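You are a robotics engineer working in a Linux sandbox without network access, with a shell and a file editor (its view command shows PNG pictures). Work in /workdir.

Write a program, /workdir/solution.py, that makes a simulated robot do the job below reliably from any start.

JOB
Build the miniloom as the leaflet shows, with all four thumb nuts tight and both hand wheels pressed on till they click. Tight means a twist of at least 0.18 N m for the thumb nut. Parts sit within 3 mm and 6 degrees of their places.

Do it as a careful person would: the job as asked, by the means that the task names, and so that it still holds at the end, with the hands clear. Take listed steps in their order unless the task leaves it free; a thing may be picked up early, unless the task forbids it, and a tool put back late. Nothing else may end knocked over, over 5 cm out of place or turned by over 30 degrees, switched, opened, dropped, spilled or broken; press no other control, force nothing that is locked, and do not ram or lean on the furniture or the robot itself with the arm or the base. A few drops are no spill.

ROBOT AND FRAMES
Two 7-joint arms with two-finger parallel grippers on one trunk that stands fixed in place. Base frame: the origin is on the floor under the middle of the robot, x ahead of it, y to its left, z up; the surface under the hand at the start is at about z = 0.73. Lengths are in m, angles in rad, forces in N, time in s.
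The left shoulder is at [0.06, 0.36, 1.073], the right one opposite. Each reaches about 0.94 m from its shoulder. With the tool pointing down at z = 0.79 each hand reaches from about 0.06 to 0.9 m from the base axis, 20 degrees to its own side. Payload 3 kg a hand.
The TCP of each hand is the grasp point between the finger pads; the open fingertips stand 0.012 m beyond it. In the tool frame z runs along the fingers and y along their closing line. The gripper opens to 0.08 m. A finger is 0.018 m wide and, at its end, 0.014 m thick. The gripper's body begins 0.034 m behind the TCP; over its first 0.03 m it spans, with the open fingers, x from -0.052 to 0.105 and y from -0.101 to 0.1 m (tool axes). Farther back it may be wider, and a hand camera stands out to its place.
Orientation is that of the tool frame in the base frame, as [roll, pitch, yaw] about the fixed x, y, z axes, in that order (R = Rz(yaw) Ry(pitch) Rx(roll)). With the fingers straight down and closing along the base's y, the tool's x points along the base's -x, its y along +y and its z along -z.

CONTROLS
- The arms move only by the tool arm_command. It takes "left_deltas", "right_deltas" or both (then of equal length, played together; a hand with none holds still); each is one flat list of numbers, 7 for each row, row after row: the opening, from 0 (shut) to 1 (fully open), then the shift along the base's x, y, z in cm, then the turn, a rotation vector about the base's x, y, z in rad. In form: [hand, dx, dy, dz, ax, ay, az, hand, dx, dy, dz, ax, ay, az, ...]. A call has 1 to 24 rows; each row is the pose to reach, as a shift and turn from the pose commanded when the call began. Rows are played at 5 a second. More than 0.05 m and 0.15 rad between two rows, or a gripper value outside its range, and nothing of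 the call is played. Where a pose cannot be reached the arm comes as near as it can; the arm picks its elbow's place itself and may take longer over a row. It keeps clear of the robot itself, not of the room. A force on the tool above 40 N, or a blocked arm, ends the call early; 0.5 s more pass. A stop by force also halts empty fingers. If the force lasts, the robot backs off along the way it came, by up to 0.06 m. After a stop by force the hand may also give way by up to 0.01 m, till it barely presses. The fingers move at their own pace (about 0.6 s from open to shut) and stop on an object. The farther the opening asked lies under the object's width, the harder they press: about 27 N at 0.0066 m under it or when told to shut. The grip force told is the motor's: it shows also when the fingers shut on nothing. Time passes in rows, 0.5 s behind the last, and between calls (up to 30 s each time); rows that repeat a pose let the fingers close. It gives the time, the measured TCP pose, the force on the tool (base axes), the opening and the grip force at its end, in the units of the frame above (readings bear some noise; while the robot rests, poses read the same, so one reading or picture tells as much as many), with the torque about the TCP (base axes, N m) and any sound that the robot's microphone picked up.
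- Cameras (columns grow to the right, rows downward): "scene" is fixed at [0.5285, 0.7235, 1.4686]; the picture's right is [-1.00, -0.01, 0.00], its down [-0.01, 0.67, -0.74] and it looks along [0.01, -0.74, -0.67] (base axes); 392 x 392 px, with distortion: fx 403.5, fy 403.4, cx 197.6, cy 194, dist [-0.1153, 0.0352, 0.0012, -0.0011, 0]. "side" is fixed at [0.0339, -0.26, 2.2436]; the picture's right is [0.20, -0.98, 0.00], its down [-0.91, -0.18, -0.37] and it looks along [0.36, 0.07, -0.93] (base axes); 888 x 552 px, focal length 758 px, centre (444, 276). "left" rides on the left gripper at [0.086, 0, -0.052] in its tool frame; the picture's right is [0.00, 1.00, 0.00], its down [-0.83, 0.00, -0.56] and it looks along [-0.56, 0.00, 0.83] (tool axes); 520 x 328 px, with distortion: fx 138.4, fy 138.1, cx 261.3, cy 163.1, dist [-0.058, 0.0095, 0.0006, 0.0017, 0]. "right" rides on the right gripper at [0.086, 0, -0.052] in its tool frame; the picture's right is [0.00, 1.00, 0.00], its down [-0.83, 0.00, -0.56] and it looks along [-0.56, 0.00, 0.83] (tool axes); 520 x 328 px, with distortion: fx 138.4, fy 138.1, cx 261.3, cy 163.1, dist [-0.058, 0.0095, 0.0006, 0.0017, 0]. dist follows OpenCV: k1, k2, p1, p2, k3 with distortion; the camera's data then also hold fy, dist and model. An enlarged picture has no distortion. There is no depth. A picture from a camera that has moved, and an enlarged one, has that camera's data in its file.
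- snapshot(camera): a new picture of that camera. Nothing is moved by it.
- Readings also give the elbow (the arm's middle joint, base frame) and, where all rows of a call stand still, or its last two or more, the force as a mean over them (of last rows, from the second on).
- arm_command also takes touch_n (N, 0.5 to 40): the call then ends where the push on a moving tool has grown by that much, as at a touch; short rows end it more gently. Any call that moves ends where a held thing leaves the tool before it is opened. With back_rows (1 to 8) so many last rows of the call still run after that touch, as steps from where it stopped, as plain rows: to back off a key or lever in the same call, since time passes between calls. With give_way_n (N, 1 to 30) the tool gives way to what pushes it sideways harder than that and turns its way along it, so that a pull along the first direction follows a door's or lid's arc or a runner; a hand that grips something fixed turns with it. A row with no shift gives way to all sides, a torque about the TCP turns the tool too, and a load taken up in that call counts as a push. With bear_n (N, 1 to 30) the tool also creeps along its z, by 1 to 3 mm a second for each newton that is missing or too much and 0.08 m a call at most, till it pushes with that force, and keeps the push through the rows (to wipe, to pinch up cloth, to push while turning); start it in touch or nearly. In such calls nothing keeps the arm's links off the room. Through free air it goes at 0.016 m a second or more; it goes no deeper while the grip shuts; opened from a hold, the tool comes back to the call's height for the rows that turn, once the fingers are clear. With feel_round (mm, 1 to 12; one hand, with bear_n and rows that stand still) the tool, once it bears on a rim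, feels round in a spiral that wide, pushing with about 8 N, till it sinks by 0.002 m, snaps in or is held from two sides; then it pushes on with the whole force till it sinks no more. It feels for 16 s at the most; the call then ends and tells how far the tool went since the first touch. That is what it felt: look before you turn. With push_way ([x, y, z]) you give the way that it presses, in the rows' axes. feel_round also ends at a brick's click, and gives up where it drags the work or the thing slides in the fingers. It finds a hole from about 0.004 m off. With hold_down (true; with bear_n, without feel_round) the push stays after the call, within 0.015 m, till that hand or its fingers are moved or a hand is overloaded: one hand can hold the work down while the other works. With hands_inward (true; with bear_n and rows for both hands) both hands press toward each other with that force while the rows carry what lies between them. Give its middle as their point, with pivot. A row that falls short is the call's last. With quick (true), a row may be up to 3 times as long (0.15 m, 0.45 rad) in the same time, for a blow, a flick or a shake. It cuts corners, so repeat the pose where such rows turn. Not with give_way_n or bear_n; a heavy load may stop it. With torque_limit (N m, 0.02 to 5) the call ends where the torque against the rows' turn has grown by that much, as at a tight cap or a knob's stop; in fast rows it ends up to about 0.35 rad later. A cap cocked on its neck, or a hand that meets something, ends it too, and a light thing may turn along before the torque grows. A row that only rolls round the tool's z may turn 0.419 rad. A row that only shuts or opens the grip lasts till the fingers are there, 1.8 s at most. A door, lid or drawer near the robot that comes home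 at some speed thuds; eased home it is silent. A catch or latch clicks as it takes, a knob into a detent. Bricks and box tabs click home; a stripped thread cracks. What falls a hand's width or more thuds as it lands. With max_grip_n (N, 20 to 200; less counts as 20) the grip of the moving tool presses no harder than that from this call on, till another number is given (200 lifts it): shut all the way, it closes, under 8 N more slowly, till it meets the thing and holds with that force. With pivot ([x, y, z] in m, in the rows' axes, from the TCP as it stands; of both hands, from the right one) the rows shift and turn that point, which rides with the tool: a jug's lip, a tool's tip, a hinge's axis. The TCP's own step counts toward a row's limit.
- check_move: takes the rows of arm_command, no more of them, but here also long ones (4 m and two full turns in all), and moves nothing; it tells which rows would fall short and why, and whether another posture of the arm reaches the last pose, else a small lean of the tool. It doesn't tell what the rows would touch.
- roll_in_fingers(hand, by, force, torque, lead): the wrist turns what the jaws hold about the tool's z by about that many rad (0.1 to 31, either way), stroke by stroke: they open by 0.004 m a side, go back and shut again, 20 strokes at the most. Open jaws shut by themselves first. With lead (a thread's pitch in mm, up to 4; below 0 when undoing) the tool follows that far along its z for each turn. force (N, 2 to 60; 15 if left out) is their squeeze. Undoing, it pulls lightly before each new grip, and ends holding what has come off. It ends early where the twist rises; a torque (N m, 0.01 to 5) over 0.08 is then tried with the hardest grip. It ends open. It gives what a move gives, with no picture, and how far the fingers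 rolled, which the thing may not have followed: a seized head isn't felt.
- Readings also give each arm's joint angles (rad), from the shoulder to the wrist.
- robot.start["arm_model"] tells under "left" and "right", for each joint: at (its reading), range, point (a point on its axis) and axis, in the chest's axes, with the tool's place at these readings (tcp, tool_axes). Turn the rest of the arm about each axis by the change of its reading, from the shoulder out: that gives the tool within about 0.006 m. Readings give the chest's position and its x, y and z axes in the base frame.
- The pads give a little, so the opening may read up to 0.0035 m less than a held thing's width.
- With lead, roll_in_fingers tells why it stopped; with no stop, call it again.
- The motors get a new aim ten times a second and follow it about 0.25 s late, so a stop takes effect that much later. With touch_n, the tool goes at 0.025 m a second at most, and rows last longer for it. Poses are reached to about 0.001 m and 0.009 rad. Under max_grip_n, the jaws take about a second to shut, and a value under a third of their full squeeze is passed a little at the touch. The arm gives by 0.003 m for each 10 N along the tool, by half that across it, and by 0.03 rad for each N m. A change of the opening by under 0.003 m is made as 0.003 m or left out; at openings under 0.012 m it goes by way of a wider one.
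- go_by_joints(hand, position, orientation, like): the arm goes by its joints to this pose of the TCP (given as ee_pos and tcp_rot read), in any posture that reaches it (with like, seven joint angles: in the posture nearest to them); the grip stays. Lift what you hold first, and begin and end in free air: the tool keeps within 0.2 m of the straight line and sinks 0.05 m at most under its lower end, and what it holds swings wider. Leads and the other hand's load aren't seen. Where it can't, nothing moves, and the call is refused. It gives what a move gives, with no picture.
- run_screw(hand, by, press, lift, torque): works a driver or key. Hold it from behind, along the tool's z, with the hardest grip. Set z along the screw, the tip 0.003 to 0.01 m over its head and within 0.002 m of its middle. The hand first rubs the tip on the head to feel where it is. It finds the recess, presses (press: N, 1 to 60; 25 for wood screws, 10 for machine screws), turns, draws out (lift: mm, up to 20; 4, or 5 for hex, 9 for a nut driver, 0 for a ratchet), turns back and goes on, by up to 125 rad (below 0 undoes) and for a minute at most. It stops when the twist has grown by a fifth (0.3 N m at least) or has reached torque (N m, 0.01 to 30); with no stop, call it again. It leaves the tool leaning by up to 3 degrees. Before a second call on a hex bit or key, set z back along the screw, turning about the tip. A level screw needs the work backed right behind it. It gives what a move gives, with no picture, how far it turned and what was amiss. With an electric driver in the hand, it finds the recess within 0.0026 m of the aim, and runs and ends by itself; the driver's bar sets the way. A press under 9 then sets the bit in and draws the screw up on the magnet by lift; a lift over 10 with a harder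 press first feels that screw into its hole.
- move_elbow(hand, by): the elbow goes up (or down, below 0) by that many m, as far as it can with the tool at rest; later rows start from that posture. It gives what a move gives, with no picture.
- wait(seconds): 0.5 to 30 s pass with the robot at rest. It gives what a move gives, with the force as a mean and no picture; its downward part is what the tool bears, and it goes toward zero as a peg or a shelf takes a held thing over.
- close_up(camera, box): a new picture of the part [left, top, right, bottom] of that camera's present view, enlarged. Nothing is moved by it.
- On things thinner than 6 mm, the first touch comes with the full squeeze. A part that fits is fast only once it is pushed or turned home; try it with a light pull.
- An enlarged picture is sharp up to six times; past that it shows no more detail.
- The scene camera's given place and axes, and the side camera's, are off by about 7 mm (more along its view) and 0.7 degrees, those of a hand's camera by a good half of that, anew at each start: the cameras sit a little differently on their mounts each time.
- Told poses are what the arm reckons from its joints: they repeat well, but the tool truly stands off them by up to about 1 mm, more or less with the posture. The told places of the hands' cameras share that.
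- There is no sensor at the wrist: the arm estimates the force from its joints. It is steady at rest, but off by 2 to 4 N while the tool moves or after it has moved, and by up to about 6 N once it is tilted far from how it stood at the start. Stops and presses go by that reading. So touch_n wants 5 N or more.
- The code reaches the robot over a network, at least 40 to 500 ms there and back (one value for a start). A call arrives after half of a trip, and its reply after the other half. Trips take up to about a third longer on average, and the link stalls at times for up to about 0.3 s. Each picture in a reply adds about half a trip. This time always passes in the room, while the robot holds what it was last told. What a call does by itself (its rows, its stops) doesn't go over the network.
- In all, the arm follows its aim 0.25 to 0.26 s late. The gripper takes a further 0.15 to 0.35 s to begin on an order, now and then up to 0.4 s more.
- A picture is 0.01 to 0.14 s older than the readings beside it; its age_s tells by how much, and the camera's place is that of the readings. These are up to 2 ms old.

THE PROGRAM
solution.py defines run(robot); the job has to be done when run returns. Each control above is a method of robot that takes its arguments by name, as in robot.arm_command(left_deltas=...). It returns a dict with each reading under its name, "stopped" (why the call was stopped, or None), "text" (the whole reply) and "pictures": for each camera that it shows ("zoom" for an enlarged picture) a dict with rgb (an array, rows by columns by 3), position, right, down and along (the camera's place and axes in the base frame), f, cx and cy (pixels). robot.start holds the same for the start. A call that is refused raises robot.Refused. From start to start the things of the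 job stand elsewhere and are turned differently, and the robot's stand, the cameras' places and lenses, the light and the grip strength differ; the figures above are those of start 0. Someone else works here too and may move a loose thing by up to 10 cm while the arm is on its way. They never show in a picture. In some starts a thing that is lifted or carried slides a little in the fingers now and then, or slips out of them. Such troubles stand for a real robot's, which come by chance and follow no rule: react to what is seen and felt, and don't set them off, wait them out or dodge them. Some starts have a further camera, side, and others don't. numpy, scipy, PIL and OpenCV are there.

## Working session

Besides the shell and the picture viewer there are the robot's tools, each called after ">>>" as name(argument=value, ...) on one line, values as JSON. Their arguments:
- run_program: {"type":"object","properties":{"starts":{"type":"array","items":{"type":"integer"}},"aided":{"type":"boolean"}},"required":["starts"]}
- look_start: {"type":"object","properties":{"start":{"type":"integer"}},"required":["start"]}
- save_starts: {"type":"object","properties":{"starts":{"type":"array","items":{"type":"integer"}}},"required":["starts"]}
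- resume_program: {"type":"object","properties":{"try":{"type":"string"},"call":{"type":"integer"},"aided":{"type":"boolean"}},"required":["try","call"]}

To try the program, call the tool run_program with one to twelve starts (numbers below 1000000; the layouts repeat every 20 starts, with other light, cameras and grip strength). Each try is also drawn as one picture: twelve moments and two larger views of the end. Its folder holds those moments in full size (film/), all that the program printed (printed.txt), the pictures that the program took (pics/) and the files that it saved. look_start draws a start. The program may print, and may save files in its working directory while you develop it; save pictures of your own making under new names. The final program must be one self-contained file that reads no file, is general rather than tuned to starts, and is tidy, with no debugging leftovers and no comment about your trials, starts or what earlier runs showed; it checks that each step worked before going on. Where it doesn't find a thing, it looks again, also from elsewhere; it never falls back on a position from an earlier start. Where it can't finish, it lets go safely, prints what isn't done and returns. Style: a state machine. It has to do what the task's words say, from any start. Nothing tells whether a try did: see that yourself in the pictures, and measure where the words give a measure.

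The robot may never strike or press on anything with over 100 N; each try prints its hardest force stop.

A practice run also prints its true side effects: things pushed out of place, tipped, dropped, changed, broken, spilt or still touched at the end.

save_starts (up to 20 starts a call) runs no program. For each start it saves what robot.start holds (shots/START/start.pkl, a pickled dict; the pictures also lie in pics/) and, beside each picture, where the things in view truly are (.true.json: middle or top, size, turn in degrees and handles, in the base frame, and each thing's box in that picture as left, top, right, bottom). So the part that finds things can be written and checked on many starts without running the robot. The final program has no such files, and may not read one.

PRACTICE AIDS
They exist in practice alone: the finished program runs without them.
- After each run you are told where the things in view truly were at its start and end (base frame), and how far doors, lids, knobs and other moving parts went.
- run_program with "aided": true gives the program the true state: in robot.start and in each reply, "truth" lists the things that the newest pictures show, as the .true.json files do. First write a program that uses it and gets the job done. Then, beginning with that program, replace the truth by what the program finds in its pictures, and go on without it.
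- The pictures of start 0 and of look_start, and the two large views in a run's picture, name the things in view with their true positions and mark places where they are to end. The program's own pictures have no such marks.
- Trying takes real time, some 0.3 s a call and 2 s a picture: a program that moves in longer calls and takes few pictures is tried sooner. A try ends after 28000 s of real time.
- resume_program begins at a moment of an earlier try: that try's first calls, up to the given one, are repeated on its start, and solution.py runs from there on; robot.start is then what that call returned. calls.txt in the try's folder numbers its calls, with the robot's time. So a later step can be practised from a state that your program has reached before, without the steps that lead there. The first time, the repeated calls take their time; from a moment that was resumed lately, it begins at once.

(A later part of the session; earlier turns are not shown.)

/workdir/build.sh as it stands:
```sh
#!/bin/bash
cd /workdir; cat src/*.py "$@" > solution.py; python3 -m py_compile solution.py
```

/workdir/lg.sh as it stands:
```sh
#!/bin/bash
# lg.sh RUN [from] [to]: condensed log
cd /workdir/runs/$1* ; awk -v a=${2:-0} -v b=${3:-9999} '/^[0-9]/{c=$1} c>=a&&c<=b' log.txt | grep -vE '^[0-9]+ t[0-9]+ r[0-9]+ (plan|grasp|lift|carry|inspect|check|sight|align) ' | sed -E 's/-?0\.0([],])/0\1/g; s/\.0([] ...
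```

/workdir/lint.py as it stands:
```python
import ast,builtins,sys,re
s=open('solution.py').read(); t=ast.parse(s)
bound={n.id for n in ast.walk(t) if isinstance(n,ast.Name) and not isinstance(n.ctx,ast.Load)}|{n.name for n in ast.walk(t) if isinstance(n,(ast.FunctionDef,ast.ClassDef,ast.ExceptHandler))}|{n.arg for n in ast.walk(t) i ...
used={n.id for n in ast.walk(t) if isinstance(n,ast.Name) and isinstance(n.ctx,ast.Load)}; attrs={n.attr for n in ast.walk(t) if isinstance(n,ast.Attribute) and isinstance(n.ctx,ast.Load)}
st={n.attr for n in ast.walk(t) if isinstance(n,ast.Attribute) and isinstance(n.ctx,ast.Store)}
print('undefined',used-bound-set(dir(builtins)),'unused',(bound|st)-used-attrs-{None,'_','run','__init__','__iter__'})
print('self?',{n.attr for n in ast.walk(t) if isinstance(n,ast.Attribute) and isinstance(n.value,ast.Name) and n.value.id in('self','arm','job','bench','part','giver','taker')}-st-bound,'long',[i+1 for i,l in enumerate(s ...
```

>>> resume_program(try="047_start450", call=732)

```text
start 450: the program ran to its end; ended at 1675 s after 29 calls; force stops 0; side effects: none; picture: runs/049_start450/film.png
truly, at the start (base frame, m): side frame middle [0.58, 0.145, 0.79], turned -90.0 degrees; keeper strip middle [0.583, 0.212, 0.735], turned -90.0 degrees; cross rail middle [0.615, 0.267, 0.736], turned 0.0 degrees; loom beam middle [0.552, 0.315, 0.743], turned -88.0 degrees; heddle block middle [0.379, -0.091, 0.76], turned 168.0 degrees; side frame middle [0.58, -0.215, 0.79], turned -90.0 degrees; keeper strip middle [0.676, -0.359, 0.735], turned -85.0 degrees; cross rail middle [0.537, -0.538, 0.736], turned 9.0 degrees; loom beam middle [0.577, -0.271, 0.743], turned -94.0 degrees; heddle block middle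 [0.367, 0.073, 0.76], turned -131.0 degrees; stretcher middle [0.58, 0.368, 0.747], turned 0.0 degrees; small heddle middle [0.58, -0.438, 0.773], turned 0.0 degrees; thumb nut middle [0.41, 0.225, 0.736], turned 123.0 degrees; thumb nut middle [0.541, 0.408, 0.736], turned -115.0 degrees; hand wheel middle [0.4, 0.34, 0.761], turned 90.0 degrees; thumb nut middle [0.413, -0.174, 0.736], turned -177.0 degrees
truly, at the end (base frame, m): side frame middle [0.55, 0.062, 0.794], turned -87.0 degrees; keeper strip middle [0.55, 0.062, 0.821], turned -87.0 degrees; cross rail middle [0.447, -0.034, 0.832], turned -88.0 degrees; loom beam middle [0.62, -0.03, 0.795], turned 2.0 degrees; heddle block middle [0.558, -0.118, 0.847], turned -88.0 degrees; side frame middle [0.559, -0.118, 0.794], turned -87.0 degrees; keeper strip middle [0.558, -0.118, 0.821], turned 93.0 degrees; cross rail middle [0.662, -0.022, 0.832], turned 93.0 degrees; loom beam middle [0.49, -0.036, 0.795], turned 3.0 degrees; heddle block middle [0.551, 0.062, 0.847], turned 92.0 degrees; stretcher middle [0.555, -0.027, 0.775], turned -87.0 degrees; small heddle middle [0.555, -0.027, 0.841], turned 92.0 degrees; thumb nut middle [0.442, 0.057, 0.844], turned 152.0 degrees; thumb nut middle [0.658, 0.067, 0.844], turned 70.0 degrees; hand wheel middle [0.495, -0.14, 0.795], turned 3.0 degrees; thumb nut middle [0.666, -0.113, 0.844], turned 71.0 degrees
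The miniloom is built.
```

```bash
cd /workdir; W=150 ./lg.sh 049_start450 | grep -v "   loom" | head -30; python3 lint.py 2>&1 | tail -5; ./build.sh x_dev.py
```

```text
732 t1620 r2336 approach == right heddle mid -25 pitch 0 cost 0.6 from [24 -403 64] to [-1 7 132] 
   locate heddle [0.93 1 0.84] [0.6 -0.4 0.1 0 0 -1.2]
   held [0.77 0.59] 119 [4.5 -0.6 9.3 -1.5 17.6 1.2]
   held [0.84 0.63] 119 [0 -0.2 0.1 0.1 1.6 -0.9]
747 t1651 r2357 insert short 80.4 err [-0.2 -0.4 0 -0.8 -1.3 1] F [-0.7 1.7 0.7] w 7.0 q [0.3 0.2 0.3 2.1 -0.1 0.8 -1]
   held [1 0.71] 119 [-0.1 0 0.2 0 0 0.2]
752 t1662 r2391 insert short 16.0 err [-0.6 0.1 0 1.2 7 1.1] F [-0.1 1.7 0.3] w 7.0 q [0.3 0.3 0.3 2.1 -0.1 0.7 -1]
   stop: stopped in row 9 (right hand): touch
      at [0.5 -0.2 4.8]
753 t1664 r2402 release short 4.8 err [0.5 -0.2 0 1.6 -2.2 -6.1] F [-1.2 0.1 1.7] w 7.0
755 t1669 r2408 centre 
   locate block [0.68 0.78 0.41] [-0.2 0.1 0 0 0 -5.6]
   locate block [0.64 0.88 0.16] [0 0.2 0 0 0 2.8]
   locate heddle [0.88 0.97 0.83] [0.3 0.6 0 0 0 -4.6]
757 t1669 r2410 unbend 
757 t1669 r2410 finish 
undefined set() unused {'__getattr__', 'persistent_id', 'txt', 'persistent_load'}
self? set() long [2321, 2324, 2325, 2326, 2337, 2341, 2348, 2359, 2361, 2371, 2379, 2380, 2381, 2411, 2412, 2414, 2416] 2430
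```

>>> run_program(starts=[460,463,467,470,471,472,474,475,476,477,478,479])

```text
start 460: the program ran to its end; ended at 1399 s after 761 calls; force stops 0; side effects: none; picture: runs/050_start460/film.png
truly, at the start (base frame, m): side frame middle [0.68, 0.045, 0.79], turned -90.0 degrees; keeper strip middle [0.691, 0.093, 0.735], turned -87.0 degrees; cross rail middle [0.703, 0.141, 0.736], turned 1.0 degrees; loom beam middle [0.703, 0.22, 0.743], turned -97.0 degrees; heddle block middle [0.602, 0.313, 0.76], turned -46.0 degrees; side frame middle [0.68, -0.315, 0.79], turned -90.0 degrees; keeper strip middle [0.657, -0.39, 0.735], turned 79.0 degrees; cross rail middle [0.753, -0.667, 0.736], turned 151.0 degrees; loom beam middle [0.679, -0.474, 0.743], turned -101.0 degrees; heddle block middle [0.505, -0.468, 0.76], turned 53.0 degrees; stretcher middle [0.68, 0.268, 0.747], turned 0.0 degrees; small heddle middle [0.68, -0.538, 0.773], turned 0.0 degrees; thumb nut middle [0.473, -0.066, 0.736], turned -161.0 degrees; thumb nut middle [0.481, -0.122, 0.736], turned -179.0 degrees; hand wheel middle [0.5, 0.24, 0.761], turned 90.0 degrees; thumb nut middle [0.498, -0.61, 0.736], turned -148.0 degrees
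truly, at the end (base frame, m): side frame middle [0.656, -0.039, 0.794], turned -90.0 degrees; keeper strip middle [0.655, -0.039, 0.821], turned 90.0 degrees; cross rail middle [0.763, -0.128, 0.832], turned 90.0 degrees; loom beam middle [0.591, -0.134, 0.795], turned 0.0 degrees; heddle block middle [0.655, -0.039, 0.847], turned -90.0 degrees; side frame middle [0.656, -0.218, 0.794], turned -90.0 degrees; keeper strip middle [0.656, -0.218, 0.821], turned 90.0 degrees; cross rail middle [0.548, -0.129, 0.832], turned -90.0 degrees; loom beam middle [0.72, -0.134, 0.795], turned 0.0 degrees; heddle block middle [0.656, -0.218, 0.847], turned 90.0 degrees; stretcher middle [0.655, -0.128, 0.775], turned -90.0 degrees; small heddle middle [0.656, -0.127, 0.841], turned 90.0 degrees; thumb nut middle [0.764, -0.218, 0.844], turned -76.0 degrees; thumb nut middle [0.764, -0.038, 0.844], turned -116.0 degrees; hand wheel middle [0.72, -0.237, 0.795], turned 180.0 degrees; thumb nut middle [0.548, -0.039, 0.844], turned -167.0 degrees
The miniloom is built.

start 463: the program ran to its end; ended at 2502 s after 1363 calls; force stops 0; side effects: none; picture: runs/050_start463/film.png
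truly, at the start (base frame, m): side frame middle [0.43, 0.245, 0.79], turned -90.0 degrees; keeper strip middle [0.423, 0.294, 0.735], turned -88.0 degrees; cross rail middle [0.42, 0.349, 0.736], turned 2.0 degrees; loom beam middle [0.524, 0.418, 0.743], turned -87.0 degrees; heddle block middle [0.229, 0.077, 0.76], turned -54.0 degrees; side frame middle [0.43, -0.115, 0.79], turned -90.0 degrees; keeper strip middle [0.389, -0.168, 0.735], turned -91.0 degrees; cross rail middle [0.383, -0.217, 0.736], turned -7.0 degrees; loom beam middle [0.524, -0.287, 0.743], turned -90.0 degrees; heddle block middle [0.245, -0.237, 0.76], turned -139.0 degrees; stretcher middle [0.43, 0.468, 0.747], turned 0.0 degrees; small heddle middle [0.43, -0.338, 0.773], turned 0.0 degrees; thumb nut middle [0.226, 0.2, 0.736], turned 171.0 degrees; thumb nut middle [0.26, 0.314, 0.736], turned 122.0 degrees; hand wheel middle [0.25, 0.44, 0.761], turned 90.0 degrees; thumb nut middle [0.326, -0.284, 0.736], turned 105.0 degrees
truly, at the end (base frame, m): side frame middle [0.403, 0.155, 0.794], turned -89.0 degrees; keeper strip middle [0.403, 0.155, 0.821], turned 91.0 degrees; cross rail middle [0.297, 0.063, 0.832], turned -89.0 degrees; loom beam middle [0.34, 0.057, 0.795], turned 1.0 degrees; heddle block middle [0.407, -0.025, 0.847], turned 91.0 degrees; side frame middle [0.406, -0.025, 0.794], turned -89.0 degrees; keeper strip middle [0.407, -0.024, 0.821], turned 91.0 degrees; cross rail middle [0.513, 0.067, 0.832], turned 91.0 degrees; loom beam middle [0.47, 0.061, 0.795], turned 1.0 degrees; heddle block middle [0.404, 0.155, 0.847], turned -89.0 degrees; stretcher middle [0.405, 0.065, 0.775], turned -89.0 degrees; small heddle middle [0.405, 0.066, 0.841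], turned 91.0 degrees; thumb nut middle [0.514, -0.023, 0.844], turned 133.0 degrees; thumb nut middle [0.298, -0.026, 0.844], turned 93.0 degrees; hand wheel middle [0.342, -0.046, 0.795], turned 1.0 degrees; thumb nut middle [0.511, 0.157, 0.844], turned 48.0 degrees
sight: stopped in row 4 (left hand): the held thing left the tool; the commanded pose is now the measured one
lift: stopped in row 5 (right hand): the held thing left the tool; the commanded pose is now the measured one
sight: stopped in row 11 (right hand): the held thing left the tool; the commanded pose is now the measured one
approach: the arm fell short
approach: the arm fell short
grasp: the hand touched something over the nut
The miniloom is built.

start 467: the program ran to its end; ended at 1639 s after 870 calls; force stops 1, the hardest at 40 N; side effects: none; picture: runs/050_start467/film.png
truly, at the start (base frame, m): side frame middle [0.43, 0.145, 0.79], turned -90.0 degrees; keeper strip middle [0.508, 0.194, 0.735], turned 92.0 degrees; cross rail middle [0.435, 0.257, 0.736], turned 4.0 degrees; loom beam middle [0.469, 0.327, 0.743], turned -78.0 degrees; heddle block middle [0.25, 0.292, 0.76], turned -166.0 degrees; side frame middle [0.43, -0.215, 0.79], turned -90.0 degrees; keeper strip middle [0.4, -0.265, 0.735], turned -87.0 degrees; cross rail middle [0.413, -0.536, 0.736], turned 164.0 degrees; loom beam middle [0.438, -0.385, 0.743], turned -91.0 degrees; heddle block middle [0.393, -0.325, 0.76], turned 170.0 degrees; stretcher middle [0.473, 0.394, 0.745], turned 2.0 degrees; small heddle middle [0.43, -0.438, 0.773], turned 0.0 degrees; thumb nut middle [0.23, 0.075, 0.736], turned 68.0 degrees; thumb nut middle [0.305, 0.104, 0.736], turned -80.0 degrees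; hand wheel middle [0.25, 0.34, 0.761], turned 90.0 degrees; thumb nut middle [0.215, -0.219, 0.736], turned 29.0 degrees
truly, at the end (base frame, m): side frame middle [0.403, 0.061, 0.794], turned -89.0 degrees; keeper strip middle [0.404, 0.062, 0.821], turned -89.0 degrees; cross rail middle [0.297, -0.03, 0.832], turned -89.0 degrees; loom beam middle [0.34, -0.035, 0.795], turned 1.0 degrees; heddle block middle [0.406, -0.119, 0.847], turned 91.0 degrees; side frame middle [0.406, -0.119, 0.794], turned -89.0 degrees; keeper strip middle [0.406, -0.118, 0.821], turned 91.0 degrees; cross rail middle [0.513, -0.027, 0.832], turned 91.0 degrees; loom beam middle [0.47, -0.033, 0.795], turned 1.0 degrees; heddle block middle [0.404, 0.062, 0.847], turned 91.0 degrees; stretcher middle [0.405, -0.028, 0.775], turned 91.0 degrees; small heddle middle [0.405, -0.029, 0.841], turned 91.0 degrees; thumb nut middle [0.511, 0.063, 0.844], turned -86.0 degrees; thumb nut middle [0.514, -0.117, 0.844], turned -172.0 degrees; hand wheel middle [0.471, -0.136, 0.795], turned 1.0 degrees; thumb nut middle [0.295, 0.06, 0.844], turned 119.0 degrees
approach: the arm fell short
The miniloom is built.

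start 470: the program ran to its end; ended at 1721 s after 786 calls; force stops 0; side effects: none; picture: runs/050_start470/film.png
truly, at the start (base frame, m): side frame middle [0.58, 0.145, 0.79], turned -90.0 degrees; keeper strip middle [0.583, 0.212, 0.735], turned -90.0 degrees; cross rail middle [0.615, 0.267, 0.736], turned 0.0 degrees; loom beam middle [0.552, 0.315, 0.743], turned -88.0 degrees; heddle block middle [0.379, -0.091, 0.76], turned 168.0 degrees; side frame middle [0.58, -0.215, 0.79], turned -90.0 degrees; keeper strip middle [0.676, -0.359, 0.735], turned -85.0 degrees; cross rail middle [0.537, -0.538, 0.736], turned 9.0 degrees; loom beam middle [0.577, -0.271, 0.743], turned -94.0 degrees; heddle block middle [0.367, 0.073, 0.76], turned -131.0 degrees; stretcher middle [0.58, 0.368, 0.747], turned 0.0 degrees; small heddle middle [0.58, -0.438, 0.773], turned 0.0 degrees; thumb nut middle [0.41, 0.225, 0.736], turned 123.0 degrees; thumb nut middle [0.541, 0.408, 0.736], turned -115.0 degrees; hand wheel middle [0.4, 0.34, 0.761], turned 90.0 degrees; thumb nut middle [0.413, -0.174, 0.736], turned -177.0 degrees
truly, at the end (base frame, m): side frame middle [0.555, 0.058, 0.794], turned -90.0 degrees; keeper strip middle [0.555, 0.058, 0.821], turned -90.0 degrees; cross rail middle [0.447, -0.031, 0.832], turned -91.0 degrees; loom beam middle [0.62, -0.038, 0.795], turned 0.0 degrees; heddle block middle [0.555, -0.122, 0.847], turned -90.0 degrees; side frame middle [0.555, -0.122, 0.794], turned -90.0 degrees; keeper strip middle [0.555, -0.122, 0.821], turned 89.0 degrees; cross rail middle [0.663, -0.032, 0.832], turned 90.0 degrees; loom beam middle [0.49, -0.037, 0.795], turned 0.0 degrees; heddle block middle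 [0.556, 0.059, 0.847], turned 90.0 degrees; stretcher middle [0.555, -0.031, 0.775], turned -90.0 degrees; small heddle middle [0.556, -0.031, 0.841], turned 90.0 degrees; thumb nut middle [0.447, 0.059, 0.844], turned 96.0 degrees; thumb nut middle [0.663, 0.058, 0.844], turned 53.0 degrees; hand wheel middle [0.489, -0.14, 0.795], turned 0.0 degrees; thumb nut middle [0.663, -0.123, 0.844], turned 75.0 degrees
The miniloom is built.

start 471: the program ran to its end; ended at 1516 s after 794 calls; force stops 0; side effects: none; picture: runs/050_start471/film.png
truly, at the start (base frame, m): side frame middle [0.68, 0.095, 0.79], turned -90.0 degrees; keeper strip middle [0.672, 0.148, 0.735], turned -88.0 degrees; cross rail middle [0.698, 0.194, 0.736], turned 0.0 degrees; loom beam middle [0.692, 0.267, 0.743], turned -88.0 degrees; heddle block middle [0.45, 0.378, 0.76], turned -12.0 degrees; side frame middle [0.68, -0.265, 0.79], turned -90.0 degrees; keeper strip middle [0.661, -0.311, 0.735], turned -94.0 degrees; cross rail middle [0.679, -0.357, 0.736], turned 0.0 degrees; loom beam middle [0.625, -0.4, 0.743], turned -90.0 degrees; heddle block middle [0.465, -0.179, 0.76], turned -48.0 degrees; stretcher middle [0.619, 0.359, 0.745], turned -159.0 degrees; small heddle middle [0.68, -0.488, 0.773], turned 0.0 degrees; thumb nut middle [0.479, -0.052, 0.736], turned 163.0 degrees; thumb nut middle [0.51, 0.21, 0.736], turned 45.0 degrees; hand wheel middle [0.5, 0.29, 0.761], turned 90.0 degrees; thumb nut middle [0.485, 0.041, 0.736], turned 14.0 degrees
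truly, at the end (base frame, m): side frame middle [0.654, 0.008, 0.794], turned -89.0 degrees; keeper strip middle [0.654, 0.008, 0.821], turned -89.0 degrees; cross rail middle [0.762, -0.081, 0.832], turned -89.0 degrees; loom beam middle [0.589, -0.088, 0.795], turned 1.0 degrees; heddle block middle [0.654, 0.008, 0.847], turned -89.0 degrees; side frame middle [0.655, -0.172, 0.794], turned -89.0 degrees; keeper strip middle [0.655, -0.172, 0.821], turned 90.0 degrees; cross rail middle [0.546, -0.084, 0.832], turned 90.0 degrees; loom beam middle [0.719, -0.087, 0.795], turned 0.0 degrees; heddle block middle [0.655, -0.172, 0.847], turned 90.0 degrees; stretcher middle [0.654, -0.082, 0.775], turned 90.0 degrees; small heddle middle [0.654, -0.082, 0.841], turned 90.0 degrees; thumb nut middle [0.762, 0.009, 0.844], turned 86.0 degrees; thumb nut middle [0.546, 0.007, 0.844], turned 53.0 degrees; hand wheel middle [0.591, -0.192, 0.795], turned 1.0 degrees; thumb nut middle [0.763, -0.17, 0.844], turned -109.0 degrees
The miniloom is built.

start 472: the program ran to its end; ended at 1614 s after 801 calls; force stops 0; side effects: none; picture: runs/050_start472/film.png
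truly, at the start (base frame, m): side frame middle [0.58, 0.095, 0.79], turned -90.0 degrees; keeper strip middle [0.559, 0.06, 0.735], turned 91.0 degrees; cross rail middle [0.613, 0.17, 0.736], turned -2.0 degrees; loom beam middle [0.602, 0.26, 0.743], turned -86.0 degrees; heddle block middle [0.378, -0.124, 0.76], turned -59.0 degrees; side frame middle [0.58, -0.265, 0.79], turned -90.0 degrees; keeper strip middle [0.477, -0.323, 0.735], turned -86.0 degrees; cross rail middle [0.601, -0.376, 0.736], turned -3.0 degrees; loom beam middle [0.572, -0.431, 0.743], turned -92.0 degrees; heddle block middle [0.446, -0.627, 0.76], turned -92.0 degrees; stretcher middle [0.58, 0.318, 0.747], turned 0.0 degrees; small heddle middle [0.58, -0.488, 0.773], turned 0.0 degrees; thumb nut middle [0.389, 0.341, 0.736], turned 172.0 degrees; thumb nut middle [0.407, 0.214, 0.736], turned -112.0 degrees; hand wheel middle [0.4, 0.29, 0.761], turned 90.0 degrees; thumb nut middle [0.594, -0.571, 0.736], turned 2.0 degrees
truly, at the end (base frame, m): side frame middle [0.554, -0.168, 0.794], turned -90.0 degrees; keeper strip middle [0.555, 0.012, 0.821], turned 90.0 degrees; cross rail middle [0.447, -0.077, 0.832], turned -91.0 degrees; loom beam middle [0.49, -0.083, 0.795], turned 0.0 degrees; heddle block middle [0.555, 0.012, 0.847], turned -91.0 degrees; side frame middle [0.555, 0.012, 0.794], turned -90.0 degrees; keeper strip middle [0.555, -0.167, 0.821], turned -90.0 degrees; cross rail middle [0.662, -0.078, 0.832], turned 90.0 degrees; loom beam middle [0.62, -0.084, 0.795], turned -1.0 degrees; heddle block middle [0.554, -0.168, 0.847], turned -90.0 degrees; stretcher middle [0.555, -0.078, 0.775], turned -90.0 degrees; small heddle middle [0.555, -0.077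, 0.841], turned 90.0 degrees; thumb nut middle [0.663, 0.011, 0.844], turned 171.0 degrees; thumb nut middle [0.447, 0.013, 0.844], turned -124.0 degrees; hand wheel middle [0.619, -0.187, 0.795], turned -1.0 degrees; thumb nut middle [0.446, -0.168, 0.844], turned -22.0 degrees
The miniloom is built.

start 474: the program ran to its end; ended at 1584 s after 779 calls; force stops 0; side effects: none; picture: runs/050_start474/film.png
truly, at the start (base frame, m): side frame middle [0.58, 0.095, 0.79], turned -90.0 degrees; keeper strip middle [0.64, 0.147, 0.735], turned 97.0 degrees; cross rail middle [0.564, 0.207, 0.736], turned 1.0 degrees; loom beam middle [0.546, 0.27, 0.743], turned -100.0 degrees; heddle block middle [0.424, 0.208, 0.76], turned 121.0 degrees; side frame middle [0.58, -0.265, 0.79], turned -90.0 degrees; keeper strip middle [0.566, -0.553, 0.735], turned 97.0 degrees; cross rail middle [0.7, -0.36, 0.736], turned 12.0 degrees; loom beam middle [0.576, -0.437, 0.743], turned -90.0 degrees; heddle block middle [0.429, -0.412, 0.76], turned 163.0 degrees; stretcher middle [0.495, 0.337, 0.745], turned 4.0 degrees; small heddle middle [0.58, -0.488, 0.773], turned 0.0 degrees; thumb nut middle [0.374, -0.037, 0.736], turned -151.0 degrees; thumb nut middle [0.361, 0.33, 0.736], turned 111.0 degrees; hand wheel middle [0.4, 0.29, 0.761], turned 90.0 degrees; thumb nut middle [0.416, -0.323, 0.736], turned 57.0 degrees
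truly, at the end (base frame, m): side frame middle [0.554, 0.014, 0.794], turned -90.0 degrees; keeper strip middle [0.554, 0.013, 0.821], turned -90.0 degrees; cross rail middle [0.661, -0.077, 0.832], turned -90.0 degrees; loom beam middle [0.489, -0.081, 0.795], turned 0.0 degrees; heddle block middle [0.554, 0.014, 0.847], turned 90.0 degrees; side frame middle [0.553, -0.166, 0.794], turned -90.0 degrees; keeper strip middle [0.553, -0.166, 0.821], turned -90.0 degrees; cross rail middle [0.446, -0.076, 0.832], turned 90.0 degrees; loom beam middle [0.619, -0.082, 0.795], turned -1.0 degrees; heddle block middle [0.553, -0.166, 0.847], turned -90.0 degrees; stretcher middle [0.554, -0.076, 0.775], turned -90.0 degrees; small heddle middle [0.554, -0.075, 0.841], turned 90.0 degrees; thumb nut middle [0.662, 0.013, 0.844], turned -74.0 degrees; thumb nut middle [0.661, -0.166, 0.844], turned 48.0 degrees; hand wheel middle [0.489, -0.184, 0.795], turned 180.0 degrees; thumb nut middle [0.445, -0.165, 0.844], turned -170.0 degrees
The miniloom is built.

start 475: the program ran to its end; ended at 1646 s after 869 calls; force stops 0; side effects: none; picture: runs/050_start475/film.png
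truly, at the start (base frame, m): side frame middle [0.48, 0.195, 0.79], turned -90.0 degrees; keeper strip middle [0.5, 0.25, 0.735], turned -90.0 degrees; cross rail middle [0.441, 0.293, 0.736], turned -2.0 degrees; loom beam middle [0.452, 0.369, 0.743], turned -83.0 degrees; heddle block middle [0.307, 0.269, 0.76], turned 169.0 degrees; side frame middle [0.48, -0.165, 0.79], turned -90.0 degrees; keeper strip middle [0.496, -0.211, 0.735], turned -89.0 degrees; cross rail middle [0.506, -0.469, 0.736], turned -165.0 degrees; loom beam middle [0.476, -0.332, 0.743], turned -89.0 degrees; heddle block middle [0.481, -0.27, 0.76], turned -109.0 degrees; stretcher middle [0.496, 0.461, 0.745], turned -177.0 degrees; small heddle middle [0.48, -0.388, 0.773], turned 0.0 degrees; thumb nut middle [0.348, 0.453, 0.736], turned -116.0 degrees; thumb nut middle [0.283, 0.119, 0.736], turned -90.0 degrees; hand wheel middle [0.3, 0.39, 0.761], turned 90.0 degrees; thumb nut middle [0.343, -0.431, 0.736], turned -90.0 degrees
truly, at the end (base frame, m): side frame middle [0.454, 0.109, 0.794], turned -90.0 degrees; keeper strip middle [0.454, 0.109, 0.821], turned -90.0 degrees; cross rail middle [0.347, 0.019, 0.832], turned -90.0 degrees; loom beam middle [0.391, 0.013, 0.795], turned 0.0 degrees; heddle block middle [0.455, 0.109, 0.847], turned 90.0 degrees; side frame middle [0.456, -0.071, 0.794], turned -89.0 degrees; keeper strip middle [0.456, -0.07, 0.821], turned -89.0 degrees; cross rail middle [0.563, 0.021, 0.832], turned -90.0 degrees; loom beam middle [0.521, 0.014, 0.795], turned 0.0 degrees; heddle block middle [0.456, -0.07, 0.847], turned -89.0 degrees; stretcher middle [0.455, 0.019, 0.775], turned 90.0 degrees; small heddle middle [0.455, 0.021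, 0.841], turned 90.0 degrees; thumb nut middle [0.348, -0.072, 0.844], turned 109.0 degrees; thumb nut middle [0.562, 0.11, 0.844], turned -86.0 degrees; hand wheel middle [0.391, -0.09, 0.795], turned -180.0 degrees; thumb nut middle [0.564, -0.07, 0.844], turned 173.0 degrees
The miniloom is built.

start 476: the program ran to its end; ended at 1542 s after 768 calls; force stops 0; side effects: none; picture: runs/050_start476/film.png
truly, at the start (base frame, m): side frame middle [0.63, 0.095, 0.79], turned -90.0 degrees; keeper strip middle [0.634, 0.147, 0.735], turned -89.0 degrees; cross rail middle [0.618, 0.191, 0.736], turned 2.0 degrees; loom beam middle [0.659, 0.269, 0.743], turned -92.0 degrees; heddle block middle [0.524, 0.252, 0.76], turned -19.0 degrees; side frame middle [0.63, -0.265, 0.79], turned -90.0 degrees; keeper strip middle [0.657, -0.311, 0.735], turned -91.0 degrees; cross rail middle [0.542, -0.579, 0.736], turned 10.0 degrees; loom beam middle [0.732, -0.395, 0.743], turned -77.0 degrees; heddle block middle [0.414, -0.191, 0.76], turned -142.0 degrees; stretcher middle [0.63, 0.318, 0.747], turned 0.0 degrees; small heddle middle [0.63, -0.488, 0.773], turned 0.0 degrees; thumb nut middle [0.434, 0.23, 0.736], turned 140.0 degrees; thumb nut middle [0.43, -0.04, 0.736], turned -142.0 degrees; hand wheel middle [0.45, 0.29, 0.761], turned 90.0 degrees; thumb nut middle [0.522, -0.389, 0.736], turned -128.0 degrees
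truly, at the end (base frame, m): side frame middle [0.604, 0.007, 0.794], turned -90.0 degrees; keeper strip middle [0.604, 0.007, 0.821], turned 90.0 degrees; cross rail middle [0.496, -0.083, 0.832], turned -90.0 degrees; loom beam middle [0.539, -0.088, 0.795], turned 0.0 degrees; heddle block middle [0.604, 0.007, 0.847], turned -90.0 degrees; side frame middle [0.603, -0.172, 0.794], turned -90.0 degrees; keeper strip middle [0.604, -0.172, 0.821], turned 90.0 degrees; cross rail middle [0.712, -0.083, 0.832], turned 90.0 degrees; loom beam middle [0.669, -0.088, 0.795], turned 0.0 degrees; heddle block middle [0.604, -0.172, 0.847], turned -90.0 degrees; stretcher middle [0.604, -0.083, 0.775], turned -90.0 degrees; small heddle middle [0.603, -0.082, 0.841], turned 90.0 degrees; thumb nut middle [0.496, 0.007, 0.844], turned 145.0 degrees; thumb nut middle [0.712, 0.007, 0.844], turned -81.0 degrees; hand wheel middle [0.668, -0.191, 0.795], turned 180.0 degrees; thumb nut middle [0.711, -0.172, 0.844], turned -130.0 degrees
The miniloom is built.

start 477: the program ran to its end; ended at 1494 s after 787 calls; force stops 0; side effects: none; picture: runs/050_start477/film.png
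truly, at the start (base frame, m): side frame middle [0.58, 0.145, 0.79], turned -90.0 degrees; keeper strip middle [0.548, 0.18, 0.735], turned -90.0 degrees; cross rail middle [0.382, 0.01, 0.736], turned 97.0 degrees; loom beam middle [0.685, 0.281, 0.743], turned -88.0 degrees; heddle block middle [0.576, 0.231, 0.76], turned -48.0 degrees; side frame middle [0.58, -0.215, 0.79], turned -90.0 degrees; keeper strip middle [0.521, -0.537, 0.735], turned -86.0 degrees; cross rail middle [0.616, -0.27, 0.736], turned 5.0 degrees; loom beam middle [0.568, -0.394, 0.743], turned -84.0 degrees; heddle block middle [0.475, -0.325, 0.76], turned 119.0 degrees; stretcher middle [0.558, 0.411, 0.745], turned -20.0 degrees; small heddle middle [0.58, -0.438, 0.773], turned 0.0 degrees; thumb nut middle [0.47, 0.311, 0.736], turned -18.0 degrees; thumb nut middle [0.375, 0.181, 0.736], turned -164.0 degrees; hand wheel middle [0.4, 0.34, 0.761], turned 90.0 degrees; thumb nut middle [0.371, -0.133, 0.736], turned 2.0 degrees
truly, at the end (base frame, m): side frame middle [0.554, 0.061, 0.794], turned -89.0 degrees; keeper strip middle [0.555, 0.061, 0.821], turned -89.0 degrees; cross rail middle [0.664, -0.026, 0.832], turned 91.0 degrees; loom beam middle [0.492, -0.036, 0.795], turned 2.0 degrees; heddle block middle [0.555, 0.061, 0.847], turned 91.0 degrees; side frame middle [0.558, -0.119, 0.794], turned -89.0 degrees; keeper strip middle [0.558, -0.118, 0.821], turned -89.0 degrees; cross rail middle [0.448, -0.031, 0.832], turned 91.0 degrees; loom beam middle [0.622, -0.033, 0.795], turned 1.0 degrees; heddle block middle [0.558, -0.119, 0.847], turned 91.0 degrees; stretcher middle [0.556, -0.029, 0.775], turned -89.0 degrees; small heddle middle [0.557, -0.028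, 0.841], turned 91.0 degrees; thumb nut middle [0.662, 0.063, 0.844], turned -65.0 degrees; thumb nut middle [0.446, 0.059, 0.844], turned 155.0 degrees; hand wheel middle [0.623, -0.136, 0.795], turned 1.0 degrees; thumb nut middle [0.666, -0.116, 0.844], turned 61.0 degrees
The miniloom is built.

start 478: the program ran to its end; ended at 1428 s after 793 calls; force stops 0; side effects: none; picture: runs/050_start478/film.png
truly, at the start (base frame, m): side frame middle [0.68, 0.145, 0.79], turned -90.0 degrees; keeper strip middle [0.707, 0.204, 0.735], turned -92.0 degrees; cross rail middle [0.718, 0.11, 0.736], turned -179.0 degrees; loom beam middle [0.617, 0.261, 0.743], turned -84.0 degrees; heddle block middle [0.47, -0.048, 0.76], turned 155.0 degrees; side frame middle [0.68, -0.215, 0.79], turned -90.0 degrees; keeper strip middle [0.656, -0.276, 0.735], turned -88.0 degrees; cross rail middle [0.68, -0.318, 0.736], turned 0.0 degrees; loom beam middle [0.66, -0.366, 0.743], turned -92.0 degrees; heddle block middle [0.597, -0.58, 0.76], turned 76.0 degrees; stretcher middle [0.699, 0.413, 0.745], turned -5.0 degrees; small heddle middle [0.68, -0.438, 0.773], turned 0.0 degrees; thumb nut middle [0.479, 0.081, 0.736], turned 47.0 degrees; thumb nut middle [0.623, 0.33, 0.736], turned -48.0 degrees; hand wheel middle [0.5, 0.34, 0.761], turned 90.0 degrees; thumb nut middle [0.679, -0.494, 0.736], turned 144.0 degrees
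truly, at the end (base frame, m): side frame middle [0.656, -0.119, 0.794], turned -90.0 degrees; keeper strip middle [0.657, 0.061, 0.821], turned -90.0 degrees; cross rail middle [0.765, -0.03, 0.832], turned -90.0 degrees; loom beam middle [0.591, -0.034, 0.795], turned 0.0 degrees; heddle block middle [0.657, 0.061, 0.847], turned 90.0 degrees; side frame middle [0.656, 0.061, 0.794], turned -90.0 degrees; keeper strip middle [0.656, -0.119, 0.821], turned 90.0 degrees; cross rail middle [0.548, -0.029, 0.832], turned 90.0 degrees; loom beam middle [0.721, -0.035, 0.795], turned -1.0 degrees; heddle block middle [0.656, -0.119, 0.847], turned -90.0 degrees; stretcher middle [0.656, -0.029, 0.775], turned -90.0 degrees; small heddle middle [0.656, -0.028, 0.841], turned 90.0 degrees; thumb nut middle [0.764, 0.061, 0.844], turned 6.0 degrees; thumb nut middle [0.548, 0.061, 0.844], turned -171.0 degrees; hand wheel middle [0.72, -0.138, 0.795], turned 0.0 degrees; thumb nut middle [0.764, -0.119, 0.844], turned 91.0 degrees
The miniloom is built.

start 479: the program ran to its end; ended at 1658 s after 834 calls; force stops 0; side effects: none; picture: runs/050_start479/film.png
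truly, at the start (base frame, m): side frame middle [0.63, 0.145, 0.79], turned -90.0 degrees; keeper strip middle [0.637, 0.221, 0.735], turned -89.0 degrees; cross rail middle [0.586, 0.268, 0.736], turned 0.0 degrees; loom beam middle [0.66, 0.316, 0.743], turned -93.0 degrees; heddle block middle [0.504, 0.108, 0.76], turned 101.0 degrees; side frame middle [0.63, -0.215, 0.79], turned -90.0 degrees; keeper strip middle [0.583, -0.263, 0.735], turned -90.0 degrees; cross rail middle [0.65, -0.32, 0.736], turned 0.0 degrees; loom beam middle [0.619, -0.377, 0.743], turned -83.0 degrees; heddle block middle [0.406, -0.223, 0.76], turned -127.0 degrees; stretcher middle [0.602, 0.409, 0.745], turned 18.0 degrees; small heddle middle [0.63, -0.438, 0.773], turned 0.0 degrees; thumb nut middle [0.512, 0.324, 0.736], turned 34.0 degrees; thumb nut middle [0.401, 0.137, 0.736], turned -15.0 degrees; hand wheel middle [0.45, 0.34, 0.761], turned 90.0 degrees; thumb nut middle [0.476, -0.548, 0.736], turned -50.0 degrees
truly, at the end (base frame, m): side frame middle [0.601, 0.072, 0.794], turned -91.0 degrees; keeper strip middle [0.601, 0.072, 0.821], turned -91.0 degrees; cross rail middle [0.707, -0.018, 0.832], turned -90.0 degrees; loom beam middle [0.535, -0.023, 0.795], turned 0.0 degrees; heddle block middle [0.601, 0.071, 0.847], turned 89.0 degrees; side frame middle [0.599, -0.108, 0.794], turned -91.0 degrees; keeper strip middle [0.599, -0.108, 0.821], turned -91.0 degrees; cross rail middle [0.492, -0.016, 0.832], turned 90.0 degrees; loom beam middle [0.665, -0.024, 0.795], turned -1.0 degrees; heddle block middle [0.599, -0.108, 0.847], turned 89.0 degrees; stretcher middle [0.6, -0.017, 0.775], turned 89.0 degrees; small heddle middle [0.6, -0.019,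 0.841], turned 89.0 degrees; thumb nut middle [0.709, 0.071, 0.844], turned -22.0 degrees; thumb nut middle [0.493, 0.073, 0.844], turned -112.0 degrees; hand wheel middle [0.535, -0.126, 0.795], turned 180.0 degrees; thumb nut middle [0.491, -0.107, 0.844], turned 81.0 degrees
grasp: the rail is not in the fingers
The miniloom is built.
```

```bash
cd /workdir; rm -rf /tmp/src_050; cp -r src /tmp/src_050; ./build.sh; for s in 463 467; do echo == $s; grep -n -B7 -A3 " recover " runs/050_start$s/log.txt | grep -v "   loom" | sed -E 's/, / /g' | cut -c1-210 | tail -60; done
```

```text
== 463
--
353-   locate nut [0.66 0.46 0.95] [0.3 1.8 0.1 0.0 -0.0 -66.1]
354-   locate nut [0.66 0.46 0.95] [0.4 2.1 0.1 0.0 -0.0 -72.3]
355-   locate nut [0.83 0.8 0.94] [-0.3 0.0 -0.0 0.0 0.0 -50.7]
356-496 t1018 r1475 grasp 
357-499 t1026 r1480 lift 
358-   stop: stopped in row 5 (right hand): the held thing left the tool; the commanded pose is now the measured one
359-      at [35.8 -629.2 -91.2]
360:500 t1028 r1481 recover  q [-0.1 0.3 -0.0 2.8 1.2 0.0 -2.7]
361-502 t1032 r1483 unbend 
362-502 t1032 r1483 plan 
363-502 t1032 r1483 search 
--
374-519 t1058 r1500 grasp 
375-522 t1067 r1504 lift 
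376-523 t1069 r1505 carry 
377-523 t1069 r1505 sight short -87.6 err [35.3 -628.5 0.0 -1.6 -5.6 453.8] F [0.5 1.3 -0.2] w 24.8
378-   stop: stopped in row 11 (right hand): the held thing left the tool; the commanded pose is now the measured one
379-      at [69.0 -516.7 37.9]
380-   heard: heard: thud
381:524 t1072 r1508 recover  q [-0.2 -0.4 0.2 3.0 0.1 0.5 -2.0]
382-526 t1076 r1510 unbend 
383-526 t1076 r1510 plan 
384-526 t1076 r1510 search 
--
571-   locate nut [0.81 0.64 0.97] [-0.3 -2.1 0.1 -0.0 0.0 23.1]
572-   locate nut [0.81 0.64 0.97] [-0.4 -2.4 0.1 -0.0 0.0 45.7]
573-   locate nut [0.74 0.68 0.94] [0.2 -0.2 -0.2 0.0 -0.0 39.9]
574-808 t1362 r1738 plan 
575-808 t1362 r1741 approach == right nut mid -0 pitch -36 cost 8.8 from [-116.0 -443.0 -14.0] to [44.0 -62.0 327.0] HANDOVER
576-   reach: left hand out of reach approached as far as the arm can: row 1
577-   reach: left hand out of reach approached as far as the arm can: row 2 (row 2: the arm would meet the other arm; short by 0.037 m and 0.0 rad)
578:810 t1371 r1745 recover  q [0.7 1.5 1.4 1.0 -1.4 1.5 -0.1]
579-   reach: left hand out of reach approached as far as the arm can: row 1 (row 1: the arm would meet the other arm; short by 0.015 m and 0.0 rad)
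580-811 t1372 r1746 unbend 
581-   reach: left hand out of reach approached as far as the arm can: row 1
--
599-   locate nut [0.81 0.65 0.97] [-0.7 -2.0 0.1 -0.0 0.0 36.0]
600-   locate nut [0.73 0.67 0.94] [-0.3 -0.0 -0.2 0.0 -0.0 -10.7]
601-838 t1428 r1786 plan 
602-838 t1428 r1789 approach == left nut mid -0 pitch 0 cost 6.9 from [-116.0 -443.0 -14.0] to [45.0 -64.0 330.0] HANDOVER
603-   check: left hand would fall short: row 4 (row 4: the arm would meet the other arm; short by 0.097 m and 0.0 rad; another posture of the arm reaches the last pose)
604-   reach: left hand out of reach approached as far as the arm can: row 1
605-   reach: left hand out of reach approached as far as the arm can: row 1 (row 1: the arm would meet the other arm; short by 0.012 m and 0.0 rad)
606:843 t1438 r1794 recover  q [0.7 1.4 1.1 1.0 -1.2 1.3 -0.2]
607-   reach: left hand out of reach approached as far as the arm can: row 1 (row 1: the arm would meet the other arm; short by 0.011 m and 0.0 rad)
608-844 t1439 r1794 unbend 
609-   reach: left hand out of reach approached as far as the arm can: row 1
--
778-1080 t1934 r2374 inspect  q [-0.9 -0.1 1.4 3.0 0.8 0.2 -3.2]
779-   locate nut [0.85 0.82 0.97] [-0.1 0.8 0.0 0.0 0.0 36.2]
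780-   locate nut [0.69 0.49 0.97] [-1.8 0.5 0.2 0.0 0.0 -2.9]
781-   locate nut [0.68 0.49 0.97] [-2.0 0.3 0.2 0.0 0.0 -13.3]
782-   locate nut [0.86 0.83 0.97] [0.2 -0.2 0.0 0.0 0.0 29.3]
783-1082 t1934 r2375 grasp 
784-   reach: right hand out of reach approached as far as the arm can: row 1 (row 1: joint 3 7 at its end (1 is at the shoulder); short by 0.005 m and 0.017 rad)
785:1084 t1940 r2378 recover  q [-2.2 -0.2 2.8 2.9 1.3 0.1 -3.6]
786-1085 t1942 r2379 unbend 
787-1085 t1942 r2379 plan 
788-1085 t1942 r2379 approach == right nut mid 0 pitch 0 cost 2.8 from [-79.0 -348.0 -14.0] to [109.0 91.0 93.0] 
== 467
302-440 t840 r1121 release short 0.0 err [-0.2 0.6 0.0 0.3 -7.6 -152.7] F [-0.6 0.4 0.8] w 37.1 h 0.4 proofs 2 roll -0.6 gf 0.0
303-442 t844 r1123 check 
305-443 t844 r1124 unbend 
306-443 t844 r1124 plan 
307-443 t844 r1126 approach == left nut mid 0 pitch -30 cost 4.3 from [-100.0 139.0 -14.0] to [-72.0 268.0 -14.0] ASIDE
308-   reach: left hand out of reach approached as far as the arm can: row 1 (row 1: joint 4 at its end (1 is at the shoulder); short by 0.013 m and 0.0 rad)
309:448 t856 r1131 recover  q [0.5 -0.1 0.1 3.0 -0.5 -0.4 0.2]
310-449 t857 r1132 unbend 
311-449 t857 r1132 plan 
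312-449 t857 r1135 approach == left nut mid 0 pitch -30 cost 2.5 from [-100.0 139.0 -14.0] to [-72.0 268.0 -14.0] ASIDE
```

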